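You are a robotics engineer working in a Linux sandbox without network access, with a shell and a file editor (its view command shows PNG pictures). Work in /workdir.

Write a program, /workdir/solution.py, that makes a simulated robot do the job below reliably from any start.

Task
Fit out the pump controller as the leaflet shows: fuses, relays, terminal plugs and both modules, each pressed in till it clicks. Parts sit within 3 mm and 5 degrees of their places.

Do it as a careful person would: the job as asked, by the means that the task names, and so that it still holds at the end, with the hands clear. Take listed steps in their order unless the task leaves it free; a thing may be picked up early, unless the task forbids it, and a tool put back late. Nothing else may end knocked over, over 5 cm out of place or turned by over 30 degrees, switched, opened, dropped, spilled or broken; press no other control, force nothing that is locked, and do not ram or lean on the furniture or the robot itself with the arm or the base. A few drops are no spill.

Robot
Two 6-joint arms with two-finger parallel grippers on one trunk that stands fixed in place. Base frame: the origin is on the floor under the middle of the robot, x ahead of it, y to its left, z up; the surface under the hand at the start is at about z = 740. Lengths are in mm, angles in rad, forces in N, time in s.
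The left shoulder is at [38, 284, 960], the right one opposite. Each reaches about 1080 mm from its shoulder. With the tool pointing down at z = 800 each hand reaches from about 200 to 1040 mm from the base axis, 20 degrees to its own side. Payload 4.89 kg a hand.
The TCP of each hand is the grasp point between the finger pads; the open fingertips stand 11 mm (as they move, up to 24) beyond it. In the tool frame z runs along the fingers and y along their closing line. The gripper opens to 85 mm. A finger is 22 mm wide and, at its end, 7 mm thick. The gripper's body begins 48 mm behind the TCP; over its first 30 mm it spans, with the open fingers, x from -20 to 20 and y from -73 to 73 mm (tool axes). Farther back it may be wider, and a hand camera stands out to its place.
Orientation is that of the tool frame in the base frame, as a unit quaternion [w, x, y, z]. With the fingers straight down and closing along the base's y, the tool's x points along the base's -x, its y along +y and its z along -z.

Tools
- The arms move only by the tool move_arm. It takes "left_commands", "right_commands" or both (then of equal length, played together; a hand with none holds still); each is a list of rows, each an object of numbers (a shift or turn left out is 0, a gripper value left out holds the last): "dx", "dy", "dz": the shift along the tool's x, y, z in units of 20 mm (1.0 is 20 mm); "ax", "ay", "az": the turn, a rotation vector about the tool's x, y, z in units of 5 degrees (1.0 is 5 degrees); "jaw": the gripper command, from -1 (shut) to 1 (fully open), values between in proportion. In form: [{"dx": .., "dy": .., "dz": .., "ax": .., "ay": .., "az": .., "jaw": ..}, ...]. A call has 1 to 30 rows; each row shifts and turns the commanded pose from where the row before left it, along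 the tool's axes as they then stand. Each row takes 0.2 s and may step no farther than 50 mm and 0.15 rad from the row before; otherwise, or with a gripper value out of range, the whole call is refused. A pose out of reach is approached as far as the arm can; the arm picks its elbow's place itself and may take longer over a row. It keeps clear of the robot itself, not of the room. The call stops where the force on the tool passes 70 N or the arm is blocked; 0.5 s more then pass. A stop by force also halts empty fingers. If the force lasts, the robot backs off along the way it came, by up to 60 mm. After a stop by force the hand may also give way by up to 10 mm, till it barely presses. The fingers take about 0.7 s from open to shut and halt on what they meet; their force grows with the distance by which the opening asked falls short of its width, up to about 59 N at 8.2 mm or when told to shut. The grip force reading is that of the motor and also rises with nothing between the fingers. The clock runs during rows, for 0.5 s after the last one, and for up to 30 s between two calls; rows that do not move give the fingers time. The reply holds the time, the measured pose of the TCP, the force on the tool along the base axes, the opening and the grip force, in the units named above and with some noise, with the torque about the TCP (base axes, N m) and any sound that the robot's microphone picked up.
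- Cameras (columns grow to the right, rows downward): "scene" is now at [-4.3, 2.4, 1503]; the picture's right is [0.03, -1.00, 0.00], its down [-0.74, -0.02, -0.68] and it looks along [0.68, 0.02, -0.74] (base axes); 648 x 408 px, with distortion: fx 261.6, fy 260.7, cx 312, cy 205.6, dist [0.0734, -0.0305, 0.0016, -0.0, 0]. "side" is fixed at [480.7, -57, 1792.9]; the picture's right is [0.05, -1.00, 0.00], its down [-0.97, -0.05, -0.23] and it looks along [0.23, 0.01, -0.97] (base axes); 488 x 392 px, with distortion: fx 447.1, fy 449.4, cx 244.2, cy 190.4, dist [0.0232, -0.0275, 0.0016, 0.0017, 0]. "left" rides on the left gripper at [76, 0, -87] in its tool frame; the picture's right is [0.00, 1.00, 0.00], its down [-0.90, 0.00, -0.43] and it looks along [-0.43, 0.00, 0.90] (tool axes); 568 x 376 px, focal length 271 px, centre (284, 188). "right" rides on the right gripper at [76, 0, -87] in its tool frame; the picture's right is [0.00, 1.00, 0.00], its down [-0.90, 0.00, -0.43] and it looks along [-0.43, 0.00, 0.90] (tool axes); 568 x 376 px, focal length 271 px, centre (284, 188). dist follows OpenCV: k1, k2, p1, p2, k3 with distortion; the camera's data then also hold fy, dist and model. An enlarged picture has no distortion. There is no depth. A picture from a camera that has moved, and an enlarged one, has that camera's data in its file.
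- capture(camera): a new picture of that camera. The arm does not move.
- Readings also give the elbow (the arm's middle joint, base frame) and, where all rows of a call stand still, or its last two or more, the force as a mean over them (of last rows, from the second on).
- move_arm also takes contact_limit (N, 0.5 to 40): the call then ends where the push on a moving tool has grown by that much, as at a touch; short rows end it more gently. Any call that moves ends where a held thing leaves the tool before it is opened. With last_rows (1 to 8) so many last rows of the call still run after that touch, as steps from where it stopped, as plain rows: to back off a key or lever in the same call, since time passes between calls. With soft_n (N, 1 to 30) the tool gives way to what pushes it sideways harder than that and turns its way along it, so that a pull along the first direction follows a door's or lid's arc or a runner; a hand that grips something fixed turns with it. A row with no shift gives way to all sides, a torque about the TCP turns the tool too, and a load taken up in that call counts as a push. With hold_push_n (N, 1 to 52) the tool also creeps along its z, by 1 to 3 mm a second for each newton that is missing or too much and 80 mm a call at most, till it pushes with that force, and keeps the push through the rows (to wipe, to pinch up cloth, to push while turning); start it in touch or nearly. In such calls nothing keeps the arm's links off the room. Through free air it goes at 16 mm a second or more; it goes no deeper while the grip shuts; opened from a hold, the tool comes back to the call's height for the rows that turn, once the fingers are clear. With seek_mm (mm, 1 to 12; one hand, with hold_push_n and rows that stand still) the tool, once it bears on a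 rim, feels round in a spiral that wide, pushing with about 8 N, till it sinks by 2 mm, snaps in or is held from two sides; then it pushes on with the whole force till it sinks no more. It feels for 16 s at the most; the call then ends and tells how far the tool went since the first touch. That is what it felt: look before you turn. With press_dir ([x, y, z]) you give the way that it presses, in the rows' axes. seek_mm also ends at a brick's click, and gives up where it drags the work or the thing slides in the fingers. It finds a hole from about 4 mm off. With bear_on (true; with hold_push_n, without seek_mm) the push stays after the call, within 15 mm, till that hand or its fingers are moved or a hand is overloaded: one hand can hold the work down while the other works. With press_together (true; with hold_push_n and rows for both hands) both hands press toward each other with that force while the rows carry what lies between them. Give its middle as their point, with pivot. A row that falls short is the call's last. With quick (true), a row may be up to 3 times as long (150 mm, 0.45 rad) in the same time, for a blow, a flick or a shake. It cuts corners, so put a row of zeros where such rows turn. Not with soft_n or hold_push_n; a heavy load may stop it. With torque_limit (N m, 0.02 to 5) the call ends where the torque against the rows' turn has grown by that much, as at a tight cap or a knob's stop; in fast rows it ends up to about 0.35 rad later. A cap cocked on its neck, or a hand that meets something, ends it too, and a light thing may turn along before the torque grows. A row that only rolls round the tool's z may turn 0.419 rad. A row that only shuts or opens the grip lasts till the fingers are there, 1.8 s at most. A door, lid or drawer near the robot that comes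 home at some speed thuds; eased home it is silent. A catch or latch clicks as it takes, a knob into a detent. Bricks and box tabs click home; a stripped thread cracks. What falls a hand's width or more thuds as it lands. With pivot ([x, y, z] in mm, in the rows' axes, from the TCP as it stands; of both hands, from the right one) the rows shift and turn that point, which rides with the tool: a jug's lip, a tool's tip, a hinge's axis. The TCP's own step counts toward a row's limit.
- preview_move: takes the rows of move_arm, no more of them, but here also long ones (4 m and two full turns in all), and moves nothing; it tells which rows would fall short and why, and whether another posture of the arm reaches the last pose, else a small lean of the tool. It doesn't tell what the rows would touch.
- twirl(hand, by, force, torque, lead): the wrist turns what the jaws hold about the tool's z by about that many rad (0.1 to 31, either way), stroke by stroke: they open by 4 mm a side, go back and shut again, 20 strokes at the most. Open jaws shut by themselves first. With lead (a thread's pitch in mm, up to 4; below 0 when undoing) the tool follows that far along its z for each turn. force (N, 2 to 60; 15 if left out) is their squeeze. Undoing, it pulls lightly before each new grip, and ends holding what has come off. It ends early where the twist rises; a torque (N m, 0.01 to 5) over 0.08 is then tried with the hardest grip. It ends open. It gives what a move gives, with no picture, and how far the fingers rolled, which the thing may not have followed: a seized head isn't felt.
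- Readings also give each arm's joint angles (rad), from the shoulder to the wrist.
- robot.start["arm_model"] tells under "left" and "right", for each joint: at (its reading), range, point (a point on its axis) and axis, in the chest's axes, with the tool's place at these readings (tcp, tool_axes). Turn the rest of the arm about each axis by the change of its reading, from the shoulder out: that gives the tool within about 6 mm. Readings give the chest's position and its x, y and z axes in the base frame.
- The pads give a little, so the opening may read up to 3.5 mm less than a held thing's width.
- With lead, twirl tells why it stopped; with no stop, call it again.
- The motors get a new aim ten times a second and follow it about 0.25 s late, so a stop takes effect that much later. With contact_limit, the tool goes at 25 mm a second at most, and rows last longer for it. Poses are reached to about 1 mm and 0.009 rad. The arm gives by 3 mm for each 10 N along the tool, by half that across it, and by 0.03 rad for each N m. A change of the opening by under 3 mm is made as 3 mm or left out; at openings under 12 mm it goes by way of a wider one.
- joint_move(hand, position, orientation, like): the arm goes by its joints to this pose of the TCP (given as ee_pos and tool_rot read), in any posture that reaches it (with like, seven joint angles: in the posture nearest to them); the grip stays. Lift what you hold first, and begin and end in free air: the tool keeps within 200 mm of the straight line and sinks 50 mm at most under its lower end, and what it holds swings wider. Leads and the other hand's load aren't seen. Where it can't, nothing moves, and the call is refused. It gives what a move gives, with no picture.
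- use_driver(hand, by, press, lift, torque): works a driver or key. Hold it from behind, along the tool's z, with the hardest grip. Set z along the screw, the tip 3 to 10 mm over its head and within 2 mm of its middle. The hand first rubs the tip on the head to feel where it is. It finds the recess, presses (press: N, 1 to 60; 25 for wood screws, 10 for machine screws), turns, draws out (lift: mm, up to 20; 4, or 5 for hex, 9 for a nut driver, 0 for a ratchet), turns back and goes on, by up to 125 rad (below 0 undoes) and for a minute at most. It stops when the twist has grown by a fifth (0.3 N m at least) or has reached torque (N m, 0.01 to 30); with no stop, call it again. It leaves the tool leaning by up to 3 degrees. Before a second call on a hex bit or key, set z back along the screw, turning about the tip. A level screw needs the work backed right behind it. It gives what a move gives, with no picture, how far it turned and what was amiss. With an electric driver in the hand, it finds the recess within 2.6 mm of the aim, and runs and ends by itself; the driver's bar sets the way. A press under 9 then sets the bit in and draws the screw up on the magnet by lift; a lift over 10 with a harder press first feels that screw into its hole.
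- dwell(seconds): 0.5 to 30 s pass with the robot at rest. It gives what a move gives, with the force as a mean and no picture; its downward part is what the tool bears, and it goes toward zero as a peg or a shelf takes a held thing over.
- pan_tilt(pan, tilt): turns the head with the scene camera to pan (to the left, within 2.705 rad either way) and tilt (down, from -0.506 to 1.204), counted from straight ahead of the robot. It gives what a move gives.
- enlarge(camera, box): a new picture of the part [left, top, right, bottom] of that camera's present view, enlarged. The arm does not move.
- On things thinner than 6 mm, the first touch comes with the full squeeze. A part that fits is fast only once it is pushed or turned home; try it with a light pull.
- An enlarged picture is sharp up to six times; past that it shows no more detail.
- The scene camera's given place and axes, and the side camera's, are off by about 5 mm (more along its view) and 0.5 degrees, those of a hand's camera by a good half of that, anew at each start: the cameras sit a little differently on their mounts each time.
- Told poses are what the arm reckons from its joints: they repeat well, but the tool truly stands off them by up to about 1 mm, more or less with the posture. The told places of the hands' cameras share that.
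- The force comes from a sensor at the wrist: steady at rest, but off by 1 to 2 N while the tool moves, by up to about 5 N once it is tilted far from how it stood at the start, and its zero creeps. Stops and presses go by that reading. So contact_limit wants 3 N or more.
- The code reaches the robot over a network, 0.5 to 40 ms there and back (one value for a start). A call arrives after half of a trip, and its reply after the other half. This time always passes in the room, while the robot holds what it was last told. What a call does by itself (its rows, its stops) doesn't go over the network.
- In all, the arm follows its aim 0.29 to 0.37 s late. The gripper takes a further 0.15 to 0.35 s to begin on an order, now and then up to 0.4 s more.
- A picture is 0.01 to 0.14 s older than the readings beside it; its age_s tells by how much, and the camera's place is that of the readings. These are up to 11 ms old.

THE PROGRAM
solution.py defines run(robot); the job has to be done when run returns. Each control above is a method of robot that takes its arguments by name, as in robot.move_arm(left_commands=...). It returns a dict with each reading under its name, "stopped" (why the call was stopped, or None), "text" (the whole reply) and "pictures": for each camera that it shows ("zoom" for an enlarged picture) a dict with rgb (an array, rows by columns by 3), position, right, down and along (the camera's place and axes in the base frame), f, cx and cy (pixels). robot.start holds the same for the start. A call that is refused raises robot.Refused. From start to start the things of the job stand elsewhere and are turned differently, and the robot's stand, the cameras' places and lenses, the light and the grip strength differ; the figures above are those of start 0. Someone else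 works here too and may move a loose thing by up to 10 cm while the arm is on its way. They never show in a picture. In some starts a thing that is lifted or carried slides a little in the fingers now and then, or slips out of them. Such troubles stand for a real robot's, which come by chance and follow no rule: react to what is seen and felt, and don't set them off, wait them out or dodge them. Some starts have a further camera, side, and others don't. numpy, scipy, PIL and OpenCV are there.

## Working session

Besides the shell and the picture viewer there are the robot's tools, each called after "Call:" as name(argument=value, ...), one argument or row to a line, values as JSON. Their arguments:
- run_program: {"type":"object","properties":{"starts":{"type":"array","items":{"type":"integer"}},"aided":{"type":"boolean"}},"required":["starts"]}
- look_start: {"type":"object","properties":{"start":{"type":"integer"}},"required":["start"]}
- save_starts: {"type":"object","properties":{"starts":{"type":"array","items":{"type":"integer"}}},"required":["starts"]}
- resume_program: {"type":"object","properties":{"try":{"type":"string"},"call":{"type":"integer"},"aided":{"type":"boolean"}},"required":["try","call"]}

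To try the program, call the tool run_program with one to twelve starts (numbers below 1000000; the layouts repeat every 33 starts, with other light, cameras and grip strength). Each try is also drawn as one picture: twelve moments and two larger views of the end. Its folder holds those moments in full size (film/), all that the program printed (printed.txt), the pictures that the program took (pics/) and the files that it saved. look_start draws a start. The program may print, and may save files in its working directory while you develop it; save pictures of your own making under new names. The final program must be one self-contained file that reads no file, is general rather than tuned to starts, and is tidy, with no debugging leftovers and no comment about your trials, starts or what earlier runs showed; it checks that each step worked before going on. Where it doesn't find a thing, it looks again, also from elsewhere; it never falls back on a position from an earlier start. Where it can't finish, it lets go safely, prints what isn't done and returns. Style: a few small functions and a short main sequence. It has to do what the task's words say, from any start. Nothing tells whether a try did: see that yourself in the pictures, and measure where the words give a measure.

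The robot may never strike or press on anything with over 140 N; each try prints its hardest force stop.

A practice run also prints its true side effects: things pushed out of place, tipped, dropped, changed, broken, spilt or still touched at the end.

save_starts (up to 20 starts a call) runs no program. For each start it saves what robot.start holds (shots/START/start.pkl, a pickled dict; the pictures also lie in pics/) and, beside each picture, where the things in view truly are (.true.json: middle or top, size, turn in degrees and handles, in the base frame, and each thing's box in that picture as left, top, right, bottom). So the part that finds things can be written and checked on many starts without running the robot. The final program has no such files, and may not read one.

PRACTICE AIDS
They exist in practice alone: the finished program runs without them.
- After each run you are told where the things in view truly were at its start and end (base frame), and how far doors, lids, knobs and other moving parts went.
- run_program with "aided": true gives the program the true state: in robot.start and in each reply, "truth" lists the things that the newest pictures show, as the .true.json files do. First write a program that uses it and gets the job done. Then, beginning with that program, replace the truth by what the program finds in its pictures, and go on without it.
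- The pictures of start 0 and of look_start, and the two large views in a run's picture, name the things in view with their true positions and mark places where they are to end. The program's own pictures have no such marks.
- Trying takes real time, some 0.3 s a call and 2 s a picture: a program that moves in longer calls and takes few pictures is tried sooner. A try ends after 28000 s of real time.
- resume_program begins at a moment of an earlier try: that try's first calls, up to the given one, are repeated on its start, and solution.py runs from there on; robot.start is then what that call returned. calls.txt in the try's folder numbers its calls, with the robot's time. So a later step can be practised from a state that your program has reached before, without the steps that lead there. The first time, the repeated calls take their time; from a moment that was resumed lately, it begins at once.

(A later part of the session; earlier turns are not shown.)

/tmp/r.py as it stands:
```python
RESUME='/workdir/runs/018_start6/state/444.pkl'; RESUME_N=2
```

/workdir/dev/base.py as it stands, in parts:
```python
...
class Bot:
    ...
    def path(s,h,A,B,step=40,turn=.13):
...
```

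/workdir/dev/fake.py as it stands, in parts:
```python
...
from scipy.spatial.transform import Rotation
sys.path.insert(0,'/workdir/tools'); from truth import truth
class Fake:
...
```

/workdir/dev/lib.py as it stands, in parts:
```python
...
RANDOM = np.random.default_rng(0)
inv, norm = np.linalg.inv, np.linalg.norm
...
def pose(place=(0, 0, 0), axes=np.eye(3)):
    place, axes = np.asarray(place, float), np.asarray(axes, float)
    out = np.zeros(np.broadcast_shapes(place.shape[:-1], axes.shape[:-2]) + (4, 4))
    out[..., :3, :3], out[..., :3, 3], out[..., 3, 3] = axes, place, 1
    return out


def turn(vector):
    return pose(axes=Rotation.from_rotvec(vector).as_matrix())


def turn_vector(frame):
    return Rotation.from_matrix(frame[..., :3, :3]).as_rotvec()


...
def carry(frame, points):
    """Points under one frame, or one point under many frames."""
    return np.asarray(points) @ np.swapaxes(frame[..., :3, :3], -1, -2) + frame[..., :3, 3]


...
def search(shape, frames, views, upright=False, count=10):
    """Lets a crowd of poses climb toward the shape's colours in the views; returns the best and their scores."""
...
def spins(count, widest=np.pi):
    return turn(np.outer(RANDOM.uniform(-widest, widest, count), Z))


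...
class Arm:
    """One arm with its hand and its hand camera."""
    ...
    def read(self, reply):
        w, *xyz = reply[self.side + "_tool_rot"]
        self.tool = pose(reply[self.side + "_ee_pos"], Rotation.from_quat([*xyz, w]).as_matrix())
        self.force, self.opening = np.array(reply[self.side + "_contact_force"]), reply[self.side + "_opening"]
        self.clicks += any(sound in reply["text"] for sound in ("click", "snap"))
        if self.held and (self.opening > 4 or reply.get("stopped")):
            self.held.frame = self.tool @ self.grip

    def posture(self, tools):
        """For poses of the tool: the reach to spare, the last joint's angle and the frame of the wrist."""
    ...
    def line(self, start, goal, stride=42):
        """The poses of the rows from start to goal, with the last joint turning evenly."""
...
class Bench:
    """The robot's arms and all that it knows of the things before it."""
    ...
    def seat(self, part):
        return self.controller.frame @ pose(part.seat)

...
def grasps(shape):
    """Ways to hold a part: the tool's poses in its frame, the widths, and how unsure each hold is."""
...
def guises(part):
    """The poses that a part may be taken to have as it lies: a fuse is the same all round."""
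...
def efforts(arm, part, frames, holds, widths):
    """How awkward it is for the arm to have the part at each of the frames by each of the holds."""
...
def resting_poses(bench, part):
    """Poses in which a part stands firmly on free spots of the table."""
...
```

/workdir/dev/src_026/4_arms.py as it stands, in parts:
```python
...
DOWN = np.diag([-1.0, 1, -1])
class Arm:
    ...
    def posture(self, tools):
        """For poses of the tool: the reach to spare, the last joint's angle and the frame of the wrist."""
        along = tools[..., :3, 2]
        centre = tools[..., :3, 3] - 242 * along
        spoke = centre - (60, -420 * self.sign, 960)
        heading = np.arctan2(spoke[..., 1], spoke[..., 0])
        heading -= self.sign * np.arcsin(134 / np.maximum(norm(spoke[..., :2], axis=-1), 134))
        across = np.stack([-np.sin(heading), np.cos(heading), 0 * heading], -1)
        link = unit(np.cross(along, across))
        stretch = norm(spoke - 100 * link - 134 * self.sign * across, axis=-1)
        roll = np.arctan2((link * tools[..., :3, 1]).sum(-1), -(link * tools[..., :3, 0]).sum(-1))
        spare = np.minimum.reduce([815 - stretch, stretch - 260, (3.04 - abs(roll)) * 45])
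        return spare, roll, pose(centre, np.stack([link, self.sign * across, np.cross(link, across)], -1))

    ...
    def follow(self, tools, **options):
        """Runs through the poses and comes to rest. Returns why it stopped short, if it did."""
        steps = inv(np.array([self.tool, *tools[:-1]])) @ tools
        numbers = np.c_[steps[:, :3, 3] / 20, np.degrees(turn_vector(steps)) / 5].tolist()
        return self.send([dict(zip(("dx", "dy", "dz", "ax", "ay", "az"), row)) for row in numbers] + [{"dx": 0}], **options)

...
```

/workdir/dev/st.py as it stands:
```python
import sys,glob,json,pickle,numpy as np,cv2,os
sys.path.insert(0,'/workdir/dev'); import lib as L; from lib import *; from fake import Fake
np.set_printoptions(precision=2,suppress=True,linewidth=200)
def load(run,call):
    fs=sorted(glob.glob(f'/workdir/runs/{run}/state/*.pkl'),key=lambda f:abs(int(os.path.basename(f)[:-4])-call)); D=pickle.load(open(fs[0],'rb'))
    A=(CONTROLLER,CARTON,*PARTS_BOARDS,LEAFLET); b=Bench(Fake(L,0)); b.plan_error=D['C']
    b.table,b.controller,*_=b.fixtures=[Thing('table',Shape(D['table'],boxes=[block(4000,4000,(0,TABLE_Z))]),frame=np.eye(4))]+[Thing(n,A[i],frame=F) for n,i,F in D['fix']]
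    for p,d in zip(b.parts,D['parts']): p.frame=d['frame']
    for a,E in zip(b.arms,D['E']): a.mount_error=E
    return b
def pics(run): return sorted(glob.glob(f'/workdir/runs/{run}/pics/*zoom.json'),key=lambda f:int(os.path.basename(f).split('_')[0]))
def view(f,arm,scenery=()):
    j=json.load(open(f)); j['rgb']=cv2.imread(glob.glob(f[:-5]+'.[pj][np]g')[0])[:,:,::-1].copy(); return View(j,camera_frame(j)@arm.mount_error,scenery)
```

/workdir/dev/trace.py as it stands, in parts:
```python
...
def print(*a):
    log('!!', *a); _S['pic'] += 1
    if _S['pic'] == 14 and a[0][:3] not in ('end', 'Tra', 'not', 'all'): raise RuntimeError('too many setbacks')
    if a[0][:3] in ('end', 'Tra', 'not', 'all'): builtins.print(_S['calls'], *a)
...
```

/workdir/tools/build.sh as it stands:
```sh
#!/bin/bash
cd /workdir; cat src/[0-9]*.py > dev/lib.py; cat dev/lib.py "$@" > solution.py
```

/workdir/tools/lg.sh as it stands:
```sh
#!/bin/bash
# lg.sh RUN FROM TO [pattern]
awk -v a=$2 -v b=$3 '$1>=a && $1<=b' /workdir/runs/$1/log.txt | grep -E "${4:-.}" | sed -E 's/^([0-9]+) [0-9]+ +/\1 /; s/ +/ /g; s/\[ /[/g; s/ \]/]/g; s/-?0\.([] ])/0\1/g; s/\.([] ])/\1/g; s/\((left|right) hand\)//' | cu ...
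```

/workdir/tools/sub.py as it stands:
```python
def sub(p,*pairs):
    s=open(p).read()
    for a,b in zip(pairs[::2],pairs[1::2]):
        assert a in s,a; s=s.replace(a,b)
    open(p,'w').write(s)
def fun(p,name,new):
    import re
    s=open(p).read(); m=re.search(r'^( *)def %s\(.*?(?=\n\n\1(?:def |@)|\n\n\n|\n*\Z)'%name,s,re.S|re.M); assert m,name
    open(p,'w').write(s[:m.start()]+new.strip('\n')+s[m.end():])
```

Call:
run_program(
  starts=[58,59,60,61,82,83,89],
)

```text
start 58: the program ran to its end; ended at 929 s after 556 calls; force stops 0; side effects: none; picture: runs/028_start58/film.png
truly, at the start (base frame, mm): pump controller middle [716.0, 70.0, 762.0], turned -156.0 degrees; pump relay middle [812.0, 386.0, 751.0], turned 127.0 degrees; pump fuse middle [866.0, 450.0, 745.0], turned 117.0 degrees; pump relay middle [933.0, 302.0, 751.0], turned 157.0 degrees; pump fuse middle [940.0, 228.0, 745.0], turned -98.0 degrees; pump relay middle [761.0, 283.0, 761.0], turned -98.0 degrees; pump fuse middle [597.0, 352.0, 755.0], turned -1.0 degrees; terminal plug middle [895.0, -270.0, 758.0], turned 118.0 degrees; terminal plug middle [703.0, -329.0, 748.0], turned -55.0 degrees; terminal plug middle [881.0, -215.0, 758.0], turned 109.0 degrees; network module middle [653.0, -188.0, 755.0], turned -36.0 degrees; display module middle [755.0, -235.0, 763.0], turned -132.0 degrees; parts board middle [684.0, 350.0, 751.0], turned -98.0 degrees; stock carton middle [780.0, 580.0, 770.0], turned -87.0 degrees; parts board middle [792.0, -234.0, 751.0], turned -74.0 degrees
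truly, at the end (base frame, mm): pump controller middle [717.0, 70.0, 762.0], turned -156.0 degrees; pump relay middle [745.0, 30.0, 781.0], turned -156.0 degrees; pump fuse middle [775.0, 100.0, 767.0], turned -156.0 degrees; pump relay middle [795.0, 52.0, 781.0], turned -156.0 degrees; pump fuse middle [825.0, 123.0, 767.0], turned -156.0 degrees; pump relay middle [846.0, 75.0, 781.0], turned -156.0 degrees; pump fuse middle [724.0, 78.0, 767.0], turned 24.0 degrees; terminal plug middle [479.0, -150.0, 752.0], turned 135.0 degrees; terminal plug middle [703.0, -329.0, 748.0], turned -55.0 degrees; terminal plug middle [881.0, -215.0, 758.0], turned 109.0 degrees; network module middle [653.0, -188.0, 755.0], turned -36.0 degrees; display module middle [755.0, -235.0, 763.0], turned -132.0 degrees; parts board middle [792.0, -234.0, 751.0], turned -74.0 degrees; stock carton middle [780.0, -480.0, 770.0], turned -92.0 degrees
556 Tra         ~~~^^^^^^^^^^^^^^^^^
  File "solution.py", line 1407, in g
    r = f(*a, **k)
  File "solution.py", line 1343, in fit
    print(f"{part.name}: {trouble}")
    ~~~~~^^^^^^^^^^^^^^^^^^^^^^^^^^^
  File "solution.py", line 1377, in print
    if _S['pic'] == 14 and a[0][:3] not in ('end', 'Tra', 'not', 'all'): raise RuntimeError('too many setbacks')
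                                                                         ^^^^^^^^^^^^^^^^^^^^^^^^^^^^^^^^^^^^^^^
RuntimeError: too many setbacks

556 end sb=14 t=929 cpu=125 mem=336

start 59: the program ran to its end; ended at 1352 s after 838 calls; force stops 0; side effects: none; picture: runs/028_start59/film.png
truly, at the start (base frame, mm): pump controller middle [736.0, 17.0, 762.0], turned 4.0 degrees; pump relay middle [917.0, 278.0, 757.0], turned 25.0 degrees; pump fuse middle [799.0, 272.0, 755.0], turned 156.0 degrees; pump relay middle [690.0, 353.0, 751.0], turned 81.0 degrees; pump fuse middle [669.0, 410.0, 745.0], turned -142.0 degrees; pump relay middle [781.0, 183.0, 751.0], turned -173.0 degrees; pump fuse middle [941.0, 378.0, 745.0], turned 129.0 degrees; terminal plug middle [697.0, 148.0, 748.0], turned 41.0 degrees; terminal plug middle [821.0, -196.0, 761.0], turned 62.0 degrees; terminal plug middle [723.0, -284.0, 748.0], turned 76.0 degrees; network module middle [653.0, -228.0, 749.0], turned -34.0 degrees; display module middle [913.0, -133.0, 755.0], turned -6.0 degrees; parts board middle [847.0, -216.0, 751.0], turned -99.0 degrees; parts board middle [810.0, 348.0, 751.0], turned -93.0 degrees; stock carton middle [780.0, -480.0, 770.0], turned -92.0 degrees; stock carton middle [780.0, 580.0, 770.0], turned -87.0 degrees
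truly, at the end (base frame, mm): pump controller middle [736.0, 17.0, 762.0], turned 4.0 degrees; pump relay middle [667.0, 60.0, 781.0], turned 4.0 degrees; pump fuse middle [617.0, 4.0, 767.0], turned -176.0 degrees; pump relay middle [722.0, 64.0, 781.0], turned 4.0 degrees; pump fuse middle [672.0, 8.0, 767.0], turned -176.0 degrees; pump relay middle [612.0, 56.0, 781.0], turned 4.0 degrees; pump fuse middle [726.0, 12.0, 767.0], turned 4.0 degrees; terminal plug middle [620.0, -48.0, 769.0], turned 4.0 degrees; terminal plug middle [679.0, -44.0, 769.0], turned 4.0 degrees; terminal plug middle [747.0, -39.0, 769.0], turned 4.0 degrees; network module middle [789.0, 68.0, 780.0], turned 4.0 degrees; display module middle [838.0, -12.0, 769.0], turned 4.0 degrees; stock carton middle [780.0, 580.0, 770.0], turned -87.0 degrees; stock carton middle [780.0, -480.0, 770.0], turned -92.0 degrees
838 all parts are home
838 end sb=1 t=1352 cpu=159 mem=336

start 60: the program ran to its end; ended at 1441 s after 870 calls; force stops 0; side effects: none; picture: runs/028_start60/film.png
truly, at the start (base frame, mm): pump controller middle [790.0, 0.0, 762.0], turned -90.0 degrees; pump relay middle [666.0, 86.0, 751.0], turned -37.0 degrees; pump fuse middle [666.0, 305.0, 745.0], turned -117.0 degrees; pump relay middle [813.0, 338.0, 761.0], turned -170.0 degrees; pump fuse middle [875.0, 239.0, 755.0], turned -46.0 degrees; pump relay middle [923.0, 300.0, 751.0], turned -59.0 degrees; pump fuse middle [924.0, 354.0, 745.0], turned 1.0 degrees; terminal plug middle [675.0, 3.0, 748.0], turned 131.0 degrees; terminal plug middle [655.0, -80.0, 748.0], turned -132.0 degrees; terminal plug middle [804.0, -219.0, 754.0], turned -46.0 degrees; network module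 middle [937.0, -181.0, 749.0], turned -29.0 degrees; display module middle [868.0, -324.0, 751.0], turned -154.0 degrees; parts board middle [800.0, 285.0, 751.0], turned -90.0 degrees; stock carton middle [780.0, 530.0, 770.0], turned -87.0 degrees; parts board middle [744.0, -316.0, 751.0], turned -92.0 degrees
truly, at the end (base frame, mm): pump controller middle [790.0, 0.0, 762.0], turned -90.0 degrees; pump relay middle [838.0, 120.0, 781.0], turned -90.0 degrees; pump fuse middle [786.0, 120.0, 767.0], turned 90.0 degrees; pump relay middle [838.0, 65.0, 781.0], turned -90.0 degrees; pump fuse middle [786.0, 10.0, 767.0], turned 90.0 degrees; pump relay middle [838.0, 10.0, 781.0], turned -90.0 degrees; pump fuse middle [786.0, 65.0, 767.0], turned -90.0 degrees; terminal plug middle [734.0, 120.0, 769.0], turned -90.0 degrees; terminal plug middle [734.0, 60.0, 769.0], turned -90.0 degrees; terminal plug middle [734.0, -8.0, 769.0], turned -90.0 degrees; network module middle [838.0, -57.0, 780.0], turned -90.0 degrees; display module middle [754.0, -100.0, 769.0], turned -90.0 degrees; stock carton middle [780.0, -530.0, 770.0], turned -92.0 degrees; stock carton middle [780.0, 530.0, 770.0], turned -87.0 degrees
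870 all parts are home
870 end sb=1 t=1441 cpu=171 mem=353

start 61: the program ran to its end; ended at 1554 s after 952 calls; force stops 0; side effects: none; picture: runs/028_start61/film.png
truly, at the start (base frame, mm): pump controller middle [778.0, 79.0, 762.0], turned -91.0 degrees; pump relay middle [946.0, 144.0, 751.0], turned 78.0 degrees; pump fuse middle [929.0, 416.0, 745.0], turned 69.0 degrees; pump relay middle [727.0, 262.0, 754.0], turned 4.0 degrees; pump fuse middle [659.0, 411.0, 745.0], turned -33.0 degrees; pump relay middle [890.0, 321.0, 761.0], turned 22.0 degrees; pump fuse middle [919.0, 223.0, 745.0], turned 91.0 degrees; terminal plug middle [649.0, 10.0, 748.0], turned -120.0 degrees; terminal plug middle [740.0, -144.0, 758.0], turned -103.0 degrees; terminal plug middle [658.0, -301.0, 748.0], turned -150.0 degrees; network module middle [935.0, 78.0, 749.0], turned -124.0 degrees; display module middle [574.0, -234.0, 755.0], turned 163.0 degrees; parts board middle [678.0, -193.0, 751.0], turned -85.0 degrees; parts board middle [799.0, 392.0, 751.0], turned -84.0 degrees
truly, at the end (base frame, mm): pump controller middle [778.0, 79.0, 762.0], turned -91.0 degrees; pump relay middle [827.0, 143.0, 781.0], turned -91.0 degrees; pump fuse middle [774.0, 88.0, 767.0], turned -91.0 degrees; pump relay middle [826.0, 88.0, 781.0], turned -91.0 degrees; pump fuse middle [775.0, 144.0, 767.0], turned 89.0 degrees; pump relay middle [828.0, 198.0, 781.0], turned -91.0 degrees; pump fuse middle [776.0, 199.0, 767.0], turned 89.0 degrees; terminal plug middle [723.0, 199.0, 769.0], turned -91.0 degrees; terminal plug middle [722.0, 139.0, 769.0], turned -91.0 degrees; terminal plug middle [721.0, 71.0, 769.0], turned -91.0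 degrees; network module middle [825.0, 21.0, 780.0], turned -91.0 degrees; display module middle [740.0, -21.0, 769.0], turned -91.0 degrees; stock carton middle [780.0, 630.0, 770.0], turned -87.0 degrees
952 all parts are home
952 end sb=2 t=1554 cpu=195 mem=333

start 82: the program ran to its end; ended at 1472 s after 875 calls; force stops 0; side effects: none; picture: runs/028_start82/film.png
truly, at the start (base frame, mm): pump controller middle [700.0, -34.0, 762.0], turned -171.0 degrees; pump relay middle [804.0, 200.0, 761.0], turned 22.0 degrees; pump fuse middle [755.0, 264.0, 755.0], turned 117.0 degrees; pump relay middle [829.0, 301.0, 763.0], turned 68.0 degrees; pump fuse middle [721.0, 270.0, 762.0], turned -75.0 degrees; pump relay middle [663.0, 197.0, 751.0], turned 121.0 degrees; pump fuse middle [874.0, 286.0, 745.0], turned -47.0 degrees; terminal plug middle [707.0, -223.0, 758.0], turned -51.0 degrees; terminal plug middle [689.0, -468.0, 748.0], turned -116.0 degrees; terminal plug middle [615.0, -257.0, 758.0], turned 76.0 degrees; network module middle [710.0, -414.0, 753.0], turned -163.0 degrees; display module middle [811.0, -211.0, 752.0], turned -26.0 degrees; parts board middle [704.0, -304.0, 751.0], turned -89.0 degrees; stock carton middle [780.0, 480.0, 770.0], turned -87.0 degrees; parts board middle [772.0, 248.0, 751.0], turned -69.0 degrees; stock carton middle [950.0, 470.0, 770.0], turned -94.0 degrees
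truly, at the end (base frame, mm): pump controller middle [764.0, -81.0, 762.0], turned -177.0 degrees; pump relay middle [887.0, -122.0, 781.0], turned -177.0 degrees; pump fuse middle [829.0, -74.0, 767.0], turned 3.0 degrees; pump relay middle [777.0, -129.0, 781.0], turned -177.0 degrees; pump fuse middle [774.0, -77.0, 767.0], turned -177.0 degrees; pump relay middle [832.0, -126.0, 781.0], turned -177.0 degrees; pump fuse middle [884.0, -71.0, 767.0], turned 3.0 degrees; terminal plug middle [881.0, -18.0, 769.0], turned -177.0 degrees; terminal plug middle [821.0, -22.0, 769.0], turned -177.0 degrees; terminal plug middle [753.0, -26.0, 769.0], turned -177.0 degrees; network module middle [710.0, -133.0, 780.0], turned -177.0 degrees; display module middle [663.0, -51.0, 769.0], turned -177.0 degrees; stock carton middle [780.0, -580.0, 770.0], turned -92.0 degrees; stock carton middle [780.0, 480.0, 770.0], turned -87.0 degrees
875 all parts are home
875 end sb=0 t=1472 cpu=185 mem=360

start 83: the program ran to its end; ended at 1575 s after 895 calls; force stops 0; side effects: none; picture: runs/028_start83/film.png
truly, at the start (base frame, mm): pump controller middle [813.0, 102.0, 762.0], turned -89.0 degrees; pump relay middle [698.0, 454.0, 761.0], turned 27.0 degrees; pump fuse middle [768.0, 504.0, 745.0], turned -96.0 degrees; pump relay middle [670.0, 121.0, 751.0], turned 40.0 degrees; pump fuse middle [812.0, 489.0, 745.0], turned -167.0 degrees; pump relay middle [947.0, 389.0, 751.0], turned 100.0 degrees; pump fuse middle [929.0, 500.0, 745.0], turned -54.0 degrees; terminal plug middle [657.0, -11.0, 748.0], turned 170.0 degrees; terminal plug middle [806.0, -295.0, 748.0], turned 157.0 degrees; terminal plug middle [742.0, -153.0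, 758.0], turned -73.0 degrees; network module middle [950.0, -212.0, 755.0], turned 17.0 degrees; display module middle [652.0, -276.0, 751.0], turned 92.0 degrees; parts board middle [834.0, -176.0, 751.0], turned -89.0 degrees; stock carton middle [780.0, -430.0, 770.0], turned -92.0 degrees; parts board middle [779.0, 369.0, 751.0], turned -92.0 degrees
truly, at the end (base frame, mm): pump controller middle [813.0, 102.0, 762.0], turned -89.0 degrees; pump relay middle [859.0, 224.0, 781.0], turned -89.0 degrees; pump fuse middle [808.0, 167.0, 767.0], turned -89.0 degrees; pump relay middle [860.0, 169.0, 781.0], turned -89.0 degrees; pump fuse middle [809.0, 112.0, 767.0], turned -89.0 degrees; pump relay middle [861.0, 113.0, 781.0], turned -89.0 degrees; pump fuse middle [807.0, 222.0, 767.0], turned -89.0 degrees; terminal plug middle [754.0, 221.0, 769.0], turned -89.0 degrees; terminal plug middle [756.0, 161.0, 769.0], turned -89.0 degrees; terminal plug middle [757.0, 93.0, 769.0], turned -89.0 degrees; network module middle [974.0, -139.0, 749.0], turned 7.0 degrees; display module middle [652.0, -276.0, 751.0], turned 92.0 degrees; parts board middle [834.0, -176.0, 751.0], turned -89.0 degrees; leaflet middle [1097.0, 92.0, 873.0], turned -87.0 degrees; stock carton middle [950.0, -420.0, 770.0], turned -85.0 degrees; stock carton middle [780.0, -430.0, 770.0], turned -92.0 degrees
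895 Tra         ~~~^^^^^^^^^^^^^^^^^
  File "solution.py", line 1407, in g
    r = f(*a, **k)
  File "solution.py", line 1343, in fit
    print(f"{part.name}: {trouble}")
    ~~~~~^^^^^^^^^^^^^^^^^^^^^^^^^^^
  File "solution.py", line 1377, in print
    if _S['pic'] == 14 and a[0][:3] not in ('end', 'Tra', 'not', 'all'): raise RuntimeError('too many setbacks')
                                                                         ^^^^^^^^^^^^^^^^^^^^^^^^^^^^^^^^^^^^^^^
RuntimeError: too many setbacks

895 end sb=14 t=1575 cpu=262 mem=336

start 89: the program ran to its end; ended at 1510 s after 916 calls; force stops 0; side effects: none; picture: runs/028_start89/film.png
truly, at the start (base frame, mm): pump controller middle [840.0, 50.0, 762.0], turned -90.0 degrees; pump relay middle [995.0, 109.0, 751.0], turned 115.0 degrees; pump fuse middle [898.0, 421.0, 755.0], turned -68.0 degrees; pump relay middle [830.0, 437.0, 761.0], turned 74.0 degrees; pump fuse middle [736.0, 261.0, 745.0], turned -81.0 degrees; pump relay middle [718.0, 39.0, 751.0], turned 137.0 degrees; pump fuse middle [711.0, 396.0, 745.0], turned 83.0 degrees; terminal plug middle [951.0, -54.0, 748.0], turned 127.0 degrees; terminal plug middle [922.0, -311.0, 758.0], turned -63.0 degrees; terminal plug middle [815.0, -345.0, 748.0], turned 21.0 degrees; network module middle [717.0, -224.0, 749.0], turned 127.0 degrees; display module middle [740.0, -313.0, 755.0], turned 170.0 degrees; parts board middle [850.0, -235.0, 751.0], turned -90.0 degrees; stock carton middle [830.0, 580.0, 770.0], turned -87.0 degrees; parts board middle [897.0, 347.0, 751.0], turned -95.0 degrees
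truly, at the end (base frame, mm): pump controller middle [840.0, 50.0, 762.0], turned -90.0 degrees; pump relay middle [888.0, 60.0, 781.0], turned -90.0 degrees; pump fuse middle [836.0, 60.0, 767.0], turned 90.0 degrees; pump relay middle [888.0, 170.0, 782.0], turned -90.0 degrees; pump fuse middle [836.0, 170.0, 767.0], turned -90.0 degrees; pump relay middle [888.0, 115.0, 781.0], turned -90.0 degrees; pump fuse middle [836.0, 115.0, 767.0], turned -90.0 degrees; terminal plug middle [784.0, 170.0, 769.0], turned -90.0 degrees; terminal plug middle [784.0, 110.0, 769.0], turned -90.0 degrees; terminal plug middle [784.0, 42.0, 769.0], turned -90.0 degrees; network module middle [888.0, -7.0, 780.0], turned -90.0 degrees; display module middle [804.0, -50.0, 769.0], turned -90.0 degrees
916 all parts are home
916 end sb=1 t=1510 cpu=189 mem=336
```

```bash
cd /workdir; cp -r src dev/src_028; tools/lg.sh 028_start58 400 560 'PLAN|!!|glance|inspect|find_part 3|bear' 150 | head -32; echo; tools/lg.sh 028_start83 690 900 'PLAN|!!|glance|inspect|find_part 3|bear' 150 | head -44
```

```text
424 bear 40 CLICK lat [-0.2 0.1] 7.1/2 6.5/5 6.0/7 5.6/9 5.5/11 5.2/14 4.9/17 4.7/19 4.4/21 4.2/22 3.7/26 3.5/28 3.3/30 2.9/32 -0.5/30 -0.4/6 end [0 0
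431 inspect 0.80 [-0.8 0 1.5 -0.2 0 -0.1] off [0.2 1 0.6]
431 PLAN relay left w 28 [811.4 386.2 751.6] 0 > 0 [479.5 -136 751] cpu 111
435 glance 0.78 [-0.3 0.2 -0.1] 0.78 [0 0.2 -0.6 -0.1 0.2 0] 
448 bear 2 - lat [0.6 -0.3] 0.6/4 end [0 0.5] Flat [0.6 0.4] [1.2 -0.1] cop
455 inspect 0.80 [0.1 0.3 0.2 0.1 0.1 0] off [311.9 15.2 163]
455 PLAN relay right w 28 [479.8 -150.2 751.9] -45 > 45 seat cpu 113
458 glance 0.76 [0.6 0.5 0.3] 0.78 [1.1 0.4 -0.5 0.1 -0.2 -0.1] 
489 bear 40 CLICK lat [-0.4 0.1] 6.9/2 6.0/4 5.6/7 5.2/9 4.8/12 4.5/14 4.1/15 3.8/17 3.5/20 2.8/24 2.7/24 -0.4/22 -0.4/3 end [-0.5 0.1] Flat [2.1 -1.4
496 inspect 0.79 [-1 0.2 1.7 -0.4 -0.1 0] off [0.4 1.3 0.2]
496 PLAN green plug right w 23 [894.7 -269.6 758.5] 0 > 0 [479.5 -145.6 748.2] cpu 117
499 glance 0.74 [0.1 -0.5 0.1] 0.76 [0.7 -0.5 -0.9 -0.1 -0.3 -0.2] 
515 bear 2 - lat [-0.2 -0.3] 0.7/3 end [-0.3 -0.3] Flat [-0.5 -0.2] [-0.3 -0.1] cop
521 inspect 0.64 [0.2 -0.4 0 -0.7 0.2 0.3] off [451 15.7 163.2]
521 PLAN green plug left w 23 [479.9 -150 748.9] -29 > 60 [479.5 -150 748.5] cpu 121
525 glance 0.70 [0.7 -0.2 0.4] 0.73 [0.8 -0.3 -0.2 0.5 -1.3 0.2] 
540 bear 2 - lat [0.2 0] 0.0/3 end [0.3 0.3] Flat [-0.3 -0.7] [-0.7 -1.2] cop
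543 !! green plug: the arm did not get there
544 !! green plug: the arm did not get there
545 !! green plug: the arm did not get there
546 !! green plug: the arm did not get there
547 !! green plug: the arm did not get there
548 !! green plug: the arm did not get there
549 !! green plug: the arm did not get there
550 !! green plug: the arm did not get there
551 !! green plug: the arm did not get there
552 !! green plug: the arm did not get there
553 !! green plug: the arm did not get there
554 !! green plug: the arm did not get there
555 !! green plug: the arm did not get there
556 !! green plug: the arm did not get there
556 !! Tra ~~~^^^^^^^^^^^^^^^^^

699 bear 3 - lat [0 0.5] -1.7/5 end [0 0.7] Flat [-0.3 0.2] [0.2 -1] cop
705 inspect 0.83 [6.3 -0.2 -5.8 -0.4 -12.5 -5.3] off [244.9 16.6 126.1]
705 PLAN network module left w 0 [958.2 -194.3 749.4] 0 > 0 DRAG
706 !! network module: there is no clear way
715 find_part 3 0.81 [958.1 -194.1 749.3] up [0 1 0]
715 PLAN network module left w 0 [958.1 -194.1 749.3] 0 > 0 DRAG
728 bear 3 - lat [0.2 -0.1] -0.2/3 -0.2/5 end [0.2 -0.1] Flat [0.2 -0.5] [0.3 -1] cop
741 find_part 3 0.81 [959.2 -158.3 749.5] up [0 1 0]
741 inspect 0.84 [0.7 23.3 0.1 -0.1 0 -0.3] off [212.6 16.6 125.9]
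741 PLAN network module left w 0 [959.2 -158.3 749.5] 0 > 0 DRAG
742 !! network module: there is no clear way
751 find_part 3 0.81 [959.3 -158.2 749.4] up [0 1 0]
751 PLAN network module left w 0 [959.3 -158.2 749.4] 0 > 0 DRAG
765 bear 3 - lat [-0.2 -0.4] -4.1/-0 end [-0.2 -0.4] Flat [0 0] [0 -0.1] cop
778 find_part 3 0.78 [973.6 -139.7 749.4] up [0 1 0]
778 inspect 0.86 [8.2 12.1 0 0 -0.1 -4.6] off [203.6 16.6 123.4]
778 PLAN network module left w 0 [973.6 -139.7 749.4] 0 > 0 DRAG
779 !! network module: there is no clear way
789 find_part 3 0.84 [973.7 -139.7 749.5] up [0 1 0]
789 PLAN network module left w 0 [973.7 -139.7 749.5] 0 > 0 DRAG
790 !! network module: there is no clear way
799 find_part 3 0.80 [973.5 -139.8 749.3] up [0 1 0]
799 PLAN network module left w 0 [973.5 -139.8 749.3] 0 > 0 DRAG
800 !! network module: there is no clear way
810 find_part 3 0.83 [973.6 -139.7 749.4] up [0 1 0]
810 PLAN network module left w 0 [973.6 -139.7 749.4] 0 > 0 DRAG
811 !! network module: there is no clear way
820 find_part 3 0.79 [973.6 -139.8 749.4] up [0 1 0]
820 PLAN network module left w 0 [973.6 -139.8 749.4] 0 > 0 DRAG
821 !! network module: there is no clear way
831 find_part 3 0.83 [973.6 -139.8 749.6] up [0 1 0]
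831 PLAN network module left w 0 [973.6 -139.8 749.6] 0 > 0 DRAG
832 !! network module: there is no clear way
841 find_part 3 0.79 [973.6 -139.7 749.3] up [0 1 0]
841 PLAN network module left w 0 [973.6 -139.7 749.3] 0 > 0 DRAG
842 !! network module: there is no clear way
852 find_part 3 0.83 [973.6 -139.9 749.4] up [0 1 0]
852 PLAN network module left w 0 [973.6 -139.9 749.4] 0 > 0 DRAG
853 !! network module: there is no clear way
862 find_part 3 0.79 [973.6 -139.7 749.3] up [0 1 0]
862 PLAN network module left w 0 [973.6 -139.7 749.3] 0 > 0 DRAG
863 !! network module: there is no clear way
873 find_part 3 0.83 [973.6 -139.6 749.5] up [0 1 0]
873 PLAN network module left w 0 [973.6 -139.6 749.5] 0 > 0 DRAG
```

```bash
cd /workdir && tools/lg.sh 028_start58 538 548 . 330; cat tools/res.sh; cat > /tmp/t8.py <<'E'
import sys; sys.path.insert(0,'/workdir/dev')
from st import *
for call in (686,741):
    b=load('028_start83',call); part=b.parts[9]; print(call,part.middle,part.frame[:3,:3].T)
    holds,widths,risks=grasps(part.shape)
    stops=resting_poses(b,part); print(len(stops),np.unique(carry(stops,part.shape.middle).round(),axis=0))
    for arm in b.arms:
        e=efforts(arm,part,guises(part),holds,widths)[0]; ok=np.isfinite(e)
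        s=efforts(arm,part,(pose(2*Z)@b.seat(part))[None],holds,widths)[0]; p=efforts(arm,part,stops,holds,widths)
        def names(m): return sorted({(int(w),*np.round(H[:3,2],1)) for H,w in zip(holds[m],widths[m])})
        print(arm.side,'take',np.array(names(ok)).tolist(),'\n seat',np.array(names(np.isfinite(s))).tolist(),'\n table',np.isfinite(p).any(0).sum(),(np.isfinite(p).any(0)&ok).sum())
E
python3 /tmp/t8.py; ls runs/028_start58/film | tail -1
```

```text
540 bear 2 - lat [0.2 0] 0.0/3 end [0.3 0.3] Flat [-0.3 -0.7] [-0.7 -1.2] cop
541 mv l {} [465.3 -164.2 767.6] F [-0.2 -1.4 1.7] op 30.5 
543 !! green plug: the arm did not get there
544 !! green plug: the arm did not get there
545 !! green plug: the arm did not get there
546 !! green plug: the arm did not get there
547 !! green plug: the arm did not get there
548 !! green plug: the arm did not get there
#!/bin/bash
# res.sh RUN CALL N : build solution for resuming
cd /workdir; echo "RESUME='/workdir/runs/$1/state/$2.pkl'; RESUME_N=${3:-1}" > /tmp/r.py; tools/build.sh dev/trace.py /tmp/r.py
686 [ 949.75 -212.18  755.29] [[ 0.93  0.29 -0.21]
 [ 0.22  0.    0.98]
 [ 0.28 -0.96 -0.06]]
80 [[512. 200. 749.]
 [512. 200. 762.]
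 [512. 200. 763.]
 [562.   0. 749.]
 [562.   0. 762.]
 [562.   0. 763.]]
left take [] 
 seat [[18.0, 0.0, 0.0, -1.0], [18.0, 0.3, 0.0, -1.0], [18.0, 0.5, 0.0, -0.9], [18.0, 0.7, 0.0, -0.7], [46.0, 0.0, -0.0, -1.0], [46.0, 0.0, 0.3, -1.0], [46.0, 0.0, 0.5, -0.9], [46.0, 0.0, 0.7, -0.7], [46.0, 0.0, 0.9, -0.5]] 
 table 1688 0
right take [] 
 seat [[18.0, -0.9, 0.0, -0.5], [18.0, -0.7, 0.0, -0.7], [18.0, -0.5, 0.0, -0.9], [18.0, -0.3, 0.0, -1.0], [46.0, 0.0, 0.3, -1.0], [46.0, 0.0, 0.5, -0.9], [46.0, 0.0, 0.7, -0.7], [46.0, 0.0, 0.9, -0.5]] 
 table 1688 0
741 [ 959.24 -158.29  749.47] [[ 0.98  0.2   0.  ]
 [-0.    0.    1.  ]
 [ 0.2  -0.98  0.  ]]
80 [[512. 200. 749.]
 [512. 200. 762.]
 [512. 200. 763.]
 [562.   0. 749.]
 [562.   0. 762.]
 [562.   0. 763.]]
left take [] 
 seat [[18.0, 0.0, 0.0, -1.0], [18.0, 0.3, 0.0, -1.0], [18.0, 0.5, 0.0, -0.9], [18.0, 0.7, 0.0, -0.7], [46.0, 0.0, -0.0, -1.0], [46.0, 0.0, 0.3, -1.0], [46.0, 0.0, 0.5, -0.9], [46.0, 0.0, 0.7, -0.7], [46.0, 0.0, 0.9, -0.5]] 
 table 1688 0
right take [] 
 seat [[18.0, -0.9, 0.0, -0.5], [18.0, -0.7, 0.0, -0.7], [18.0, -0.5, 0.0, -0.9], [18.0, -0.3, 0.0, -1.0], [46.0, 0.0, 0.3, -1.0], [46.0, 0.0, 0.5, -0.9], [46.0, 0.0, 0.7, -0.7], [46.0, 0.0, 0.9, -0.5]] 
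 table 1688 0
11_929s.png
```

View /workdir/runs/028_start58/film.png

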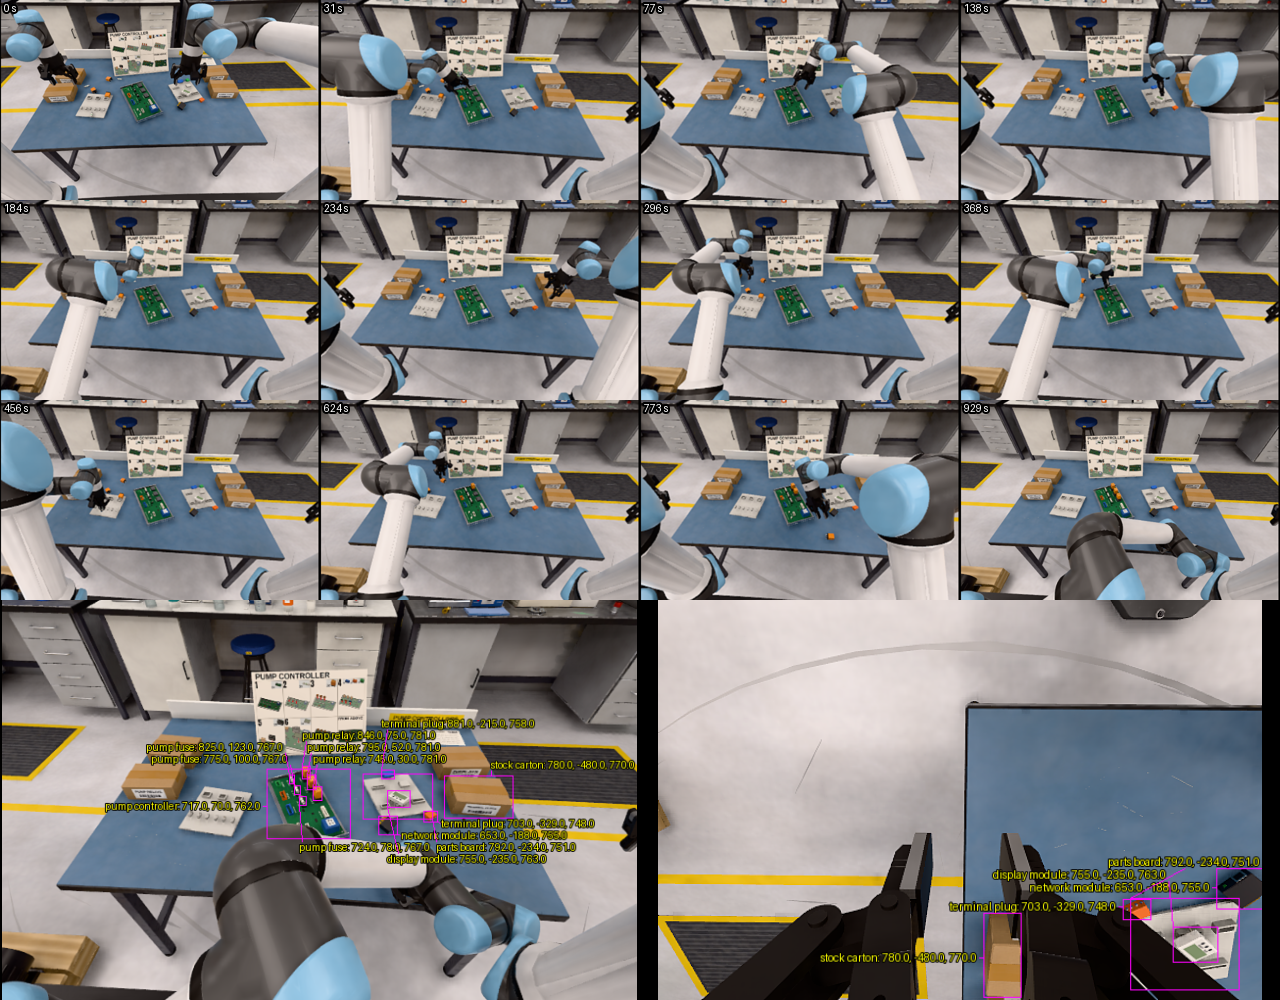

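```bash
cd /workdir; cat > /tmp/d.py <<'E'

def rows_of(a, tools):
    steps = inv(np.array([a.tool, *tools[:-1]])) @ tools
    return [dict(zip(("dx", "dy", "dz", "ax", "ay", "az"), r)) for r in np.c_[steps[:, :3, 3] / 20, np.degrees(turn_vector(steps)) / 5].tolist()]
def run(robot):
    import pickle
    np.set_printoptions(precision=2, suppress=True, linewidth=200)
    print(robot.start['text'][:1200])
    class R: start = pickle.load(open('/workdir/runs/028_start58/start.pkl', 'rb'))
    a = Arm(R, 'left', None); a.read(robot.start); a.robot = robot
    print(a.posture(a.tool))
    way = a.line(a.tool, pose(100 * Z) @ a.tool)
    print(robot.preview_move(left_commands=rows_of(a, way))['text'][:600])
    way = a.line(a.tool, a.rest)
    print(robot.preview_move(left_commands=rows_of(a, way)[:30])['text'][:900])
E
tools/build.sh /tmp/d.py; sed -n '538,546p' runs/028_start58/calls.txt
```

```text
538 907.3 s move_arm
539 908.4 s move_arm
540 909.5 s move_arm
541 910.9 s move_arm
542 913.2 s move_arm
543 914.1 s move_arm
544 915.3 s move_arm
545 916.4 s move_arm
546 917.6 s move_arm
```

Call:
resume_program(
  try="028_start58",
  call=543,
)

```text
start 58: the program ran to its end; ended at 914 s after 2 calls; force stops 0; side effects: none; picture: runs/029_start58/film.png
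truly, at the start (base frame, mm): pump controller middle [716.0, 70.0, 762.0], turned -156.0 degrees; pump relay middle [812.0, 386.0, 751.0], turned 127.0 degrees; pump fuse middle [866.0, 450.0, 745.0], turned 117.0 degrees; pump relay middle [933.0, 302.0, 751.0], turned 157.0 degrees; pump fuse middle [940.0, 228.0, 745.0], turned -98.0 degrees; pump relay middle [761.0, 283.0, 761.0], turned -98.0 degrees; pump fuse middle [597.0, 352.0, 755.0], turned -1.0 degrees; terminal plug middle [895.0, -270.0, 758.0], turned 118.0 degrees; terminal plug middle [703.0, -329.0, 748.0], turned -55.0 degrees; terminal plug middle [881.0, -215.0, 758.0], turned 109.0 degrees; network module middle [653.0, -188.0, 755.0], turned -36.0 degrees; display module middle [755.0, -235.0, 763.0], turned -132.0 degrees; parts board middle [684.0, 350.0, 751.0], turned -98.0 degrees; stock carton middle [780.0, 580.0, 770.0], turned -87.0 degrees; parts board middle [792.0, -234.0, 751.0], turned -74.0 degrees
truly, at the end (base frame, mm): pump controller middle [717.0, 70.0, 762.0], turned -156.0 degrees; pump relay middle [745.0, 30.0, 781.0], turned -156.0 degrees; pump fuse middle [775.0, 100.0, 767.0], turned -156.0 degrees; pump relay middle [795.0, 52.0, 781.0], turned -156.0 degrees; pump fuse middle [825.0, 123.0, 767.0], turned -156.0 degrees; pump relay middle [846.0, 75.0, 781.0], turned -156.0 degrees; pump fuse middle [724.0, 78.0, 767.0], turned 24.0 degrees; terminal plug middle [479.0, -150.0, 752.0], turned 135.0 degrees; terminal plug middle [703.0, -329.0, 748.0], turned -55.0 degrees; terminal plug middle [881.0, -215.0, 758.0], turned 109.0 degrees; network module middle [653.0, -188.0, 755.0], turned -36.0 degrees; display module middle [755.0, -235.0, 763.0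], turned -132.0 degrees; parts board middle [792.0, -234.0, 751.0], turned -74.0 degrees; stock carton middle [780.0, -480.0, 770.0], turned -92.0 degrees
time: 914.1
left_ee_pos: [446.1, -183.5, 785.1]
left_tool_rot: [-0.192, 0.8, 0.33, 0.463]
left_contact_force: [0.1, -1.9, 2.1]
left_torque: [0.04, 0.17, 0.15]
left_opening: 30.5
left_grasp_force: 0.1
left_joint angles: [1.094, 1.038, 0.0, 1.138, 1.691, 2.545, -1.005]
left_elbow: [222.1, 90.9, 1175.9]
left hand out of reach, approached as far as the arm can: row 1 (row 1: the arm would meet the other arm; short by 35.0 mm and 0.0 rad)
right_ee_pos: [432.5, -601.4, 999.1]
right_tool_rot: [-0.001, -0.002, 1.0, -0.001]
right_contact_force: [0.6, 0.5, -0.7]
right_torque: [-0.07, 0.07, -0.01]
right_opening: 30.5
right_grasp_force: 0.1
right_joint angles: [-0.782, -0.176, 0.0, 2.107, 1.929, 1.573, -0.784]
right_elbow: [12.0, -362.0, 1377.9]
left joints allow a turn about the tool's z of: [1.92, -4.014]
chest position: [-0.1, 0.0, 960.0]
chest axes: [[1.0, 0.0, 0.0], [0.0, 1.0, 0.0], [0.0, 0.0, 1.0]]
head pan, tilt: [0.065, 0.801]
(np.float64(91.59429890858941), np.float64(1.0045711353646796), array([[   0.41,   -0.89,    0.21,  297.51],
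       [  -0.79,   -0.46,   -0.41, -331.77],
       [  -0.47,    0.  ,    0.88,  905.52],
       [   0.  ,    0.  ,    0.  ,    1.  ]]))
left hand would fall short: row 1, 2, 3 (row 1: the arm would meet the other arm; short by 33.0 mm and 0.0 rad; another posture of the arm reaches the last pose)
every row is in reach
```

```bash
cd /workdir && python3 - <<'E'
import sys; sys.path.insert(0,'/workdir/tools')
from sub import *
sub('/workdir/src/4_arms.py',"""        spare = np.minimum.reduce([815 - stretch, stretch - 260, (3.04 - abs(roll)) * 45])
""","""        to_other_arm = norm(centre[..., :2] - (60, 420 * self.sign), axis=-1)
        spare = np.minimum.reduce([815 - stretch, stretch - 260, (3.04 - abs(roll)) * 45, to_other_arm - 360])
""")
E
cat > dev/reach.py <<'E'

def rows_of(a, tools):
    steps = inv(np.array([a.tool, *tools[:-1]])) @ tools
    return [dict(zip(("dx", "dy", "dz", "ax", "ay", "az"), r)) for r in np.c_[steps[:, :3, 3] / 20, np.degrees(turn_vector(steps)) / 5].tolist()]
def run(robot):
    import pickle
    b = Bench(robot); out = []
    for a in b.arms: a.follow(a.line(a.tool, a.rest))
    for a in b.arms:
        n = 0
        while n < 450:
            near = n % 3 > 0
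            p = RANDOM.uniform((400, -600, 765), (600 if near else 1000, 600, 1030)); d = RANDOM.uniform(0, 2 * np.pi)
            T = pose(p) @ turn(np.array([np.cos(d), np.sin(d), 0]) * RANDOM.uniform(0, 1.21) ** 0.5) @ spins(1)[0] @ pose(axes=DOWN)
            if a.posture(T)[0] < 0: continue
            way = a.line(a.tool, T)
            if a.posture(way)[0].min() < 0: continue
            way = way[::-1][::4][::-1]; n += 1
            out.append((a.side, T, way, robot.preview_move(**{a.side + '_commands': rows_of(a, way)})['text']))
    pickle.dump(out, open('reach.pkl', 'wb'))
E
tools/build.sh dev/reach.py
```

```text
(no output)
```

Call:
run_program(
  starts=[0],
  aided=true,
)

```text
start 0: the program ran to its end; ended at 14 s after 902 calls; force stops 0; side effects: none; picture: runs/030_start0/film.png
truly, at the start (base frame, mm): pump controller middle [653.0, -34.0, 762.0], turned 0.0 degrees; pump relay middle [713.0, 300.0, 761.0], turned -113.0 degrees; pump fuse middle [685.0, 120.0, 745.0], turned 85.0 degrees; pump relay middle [917.0, 3.0, 751.0], turned -7.0 degrees; pump fuse middle [746.0, 83.0, 745.0], turned 36.0 degrees; pump relay middle [832.0, 161.0, 751.0], turned -40.0 degrees; pump fuse middle [949.0, 225.0, 745.0], turned 101.0 degrees; terminal plug middle [850.0, -283.0, 758.0], turned -146.0 degrees; terminal plug middle [717.0, -162.0, 748.0], turned -36.0 degrees; terminal plug middle [679.0, -287.0, 748.0], turned 38.0 degrees; network module middle [898.0, -266.0, 759.0], turned -88.0 degrees; display module middle [846.0, -388.0, 753.0], turned 60.0 degrees; parts board middle [709.0, 310.0, 751.0], turned -99.0 degrees
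truly, at the end (base frame, mm): pump controller middle [653.0, -34.0, 762.0], turned 0.0 degrees; pump relay middle [713.0, 300.0, 761.0], turned -113.0 degrees; pump fuse middle [685.0, 120.0, 745.0], turned 85.0 degrees; pump relay middle [917.0, 3.0, 751.0], turned -7.0 degrees; pump fuse middle [746.0, 83.0, 745.0], turned 36.0 degrees; pump relay middle [832.0, 161.0, 751.0], turned -40.0 degrees; pump fuse middle [949.0, 225.0, 745.0], turned 101.0 degrees; terminal plug middle [850.0, -283.0, 758.0], turned -146.0 degrees; terminal plug middle [717.0, -162.0, 748.0], turned -36.0 degrees; terminal plug middle [679.0, -287.0, 748.0], turned 38.0 degrees; network module middle [898.0, -266.0, 759.0], turned -88.0 degrees; display module middle [846.0, -388.0, 753.0], turned 60.0 degrees; stock carton middle [780.0, -530.0, 770.0], turned -92.0 degrees; stock carton middle [780.0, 530.0, 770.0], turned -87.0 degrees
```

```bash
cd /workdir && cat > /tmp/t9.py <<'E'
import sys,re,collections; sys.path.insert(0,'/workdir/dev')
from st import *
b=load('028_start83',741); A={a.side:a for a in b.arms}
D=pickle.load(open('runs/030_start0/reach.pkl','rb')); C=collections.Counter()
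for side,T,way,t in D:
    m=re.search(r'\(row (\d+): ([^;]*);[^;]*?([\d.]+) mm',t); C[side,m[2] if m else t[:40]]+=1
    if m and C[side,m[2]]<14:
        W=way[int(m[1])-1]; s,r,w=A[side].posture(W); print(side,m[2],m[3],m[1],len(way),W[:3,3].round(),W[:3,2],'centre',w[:3,3].round(),'spare %.0f'%s)
print(C)
E
python3 /tmp/t9.py
```

```text
right the arm would meet the robot's body 18.0 6 6 [ 777. -360.  804.] [ 0.36 -0.8  -0.47] centre [ 690. -165.  918.] spare 28
Counter({('left', 'every row is in reach'): 450, ('right', 'every row is in reach'): 449, ('right', "the arm would meet the robot's body"): 1})
```

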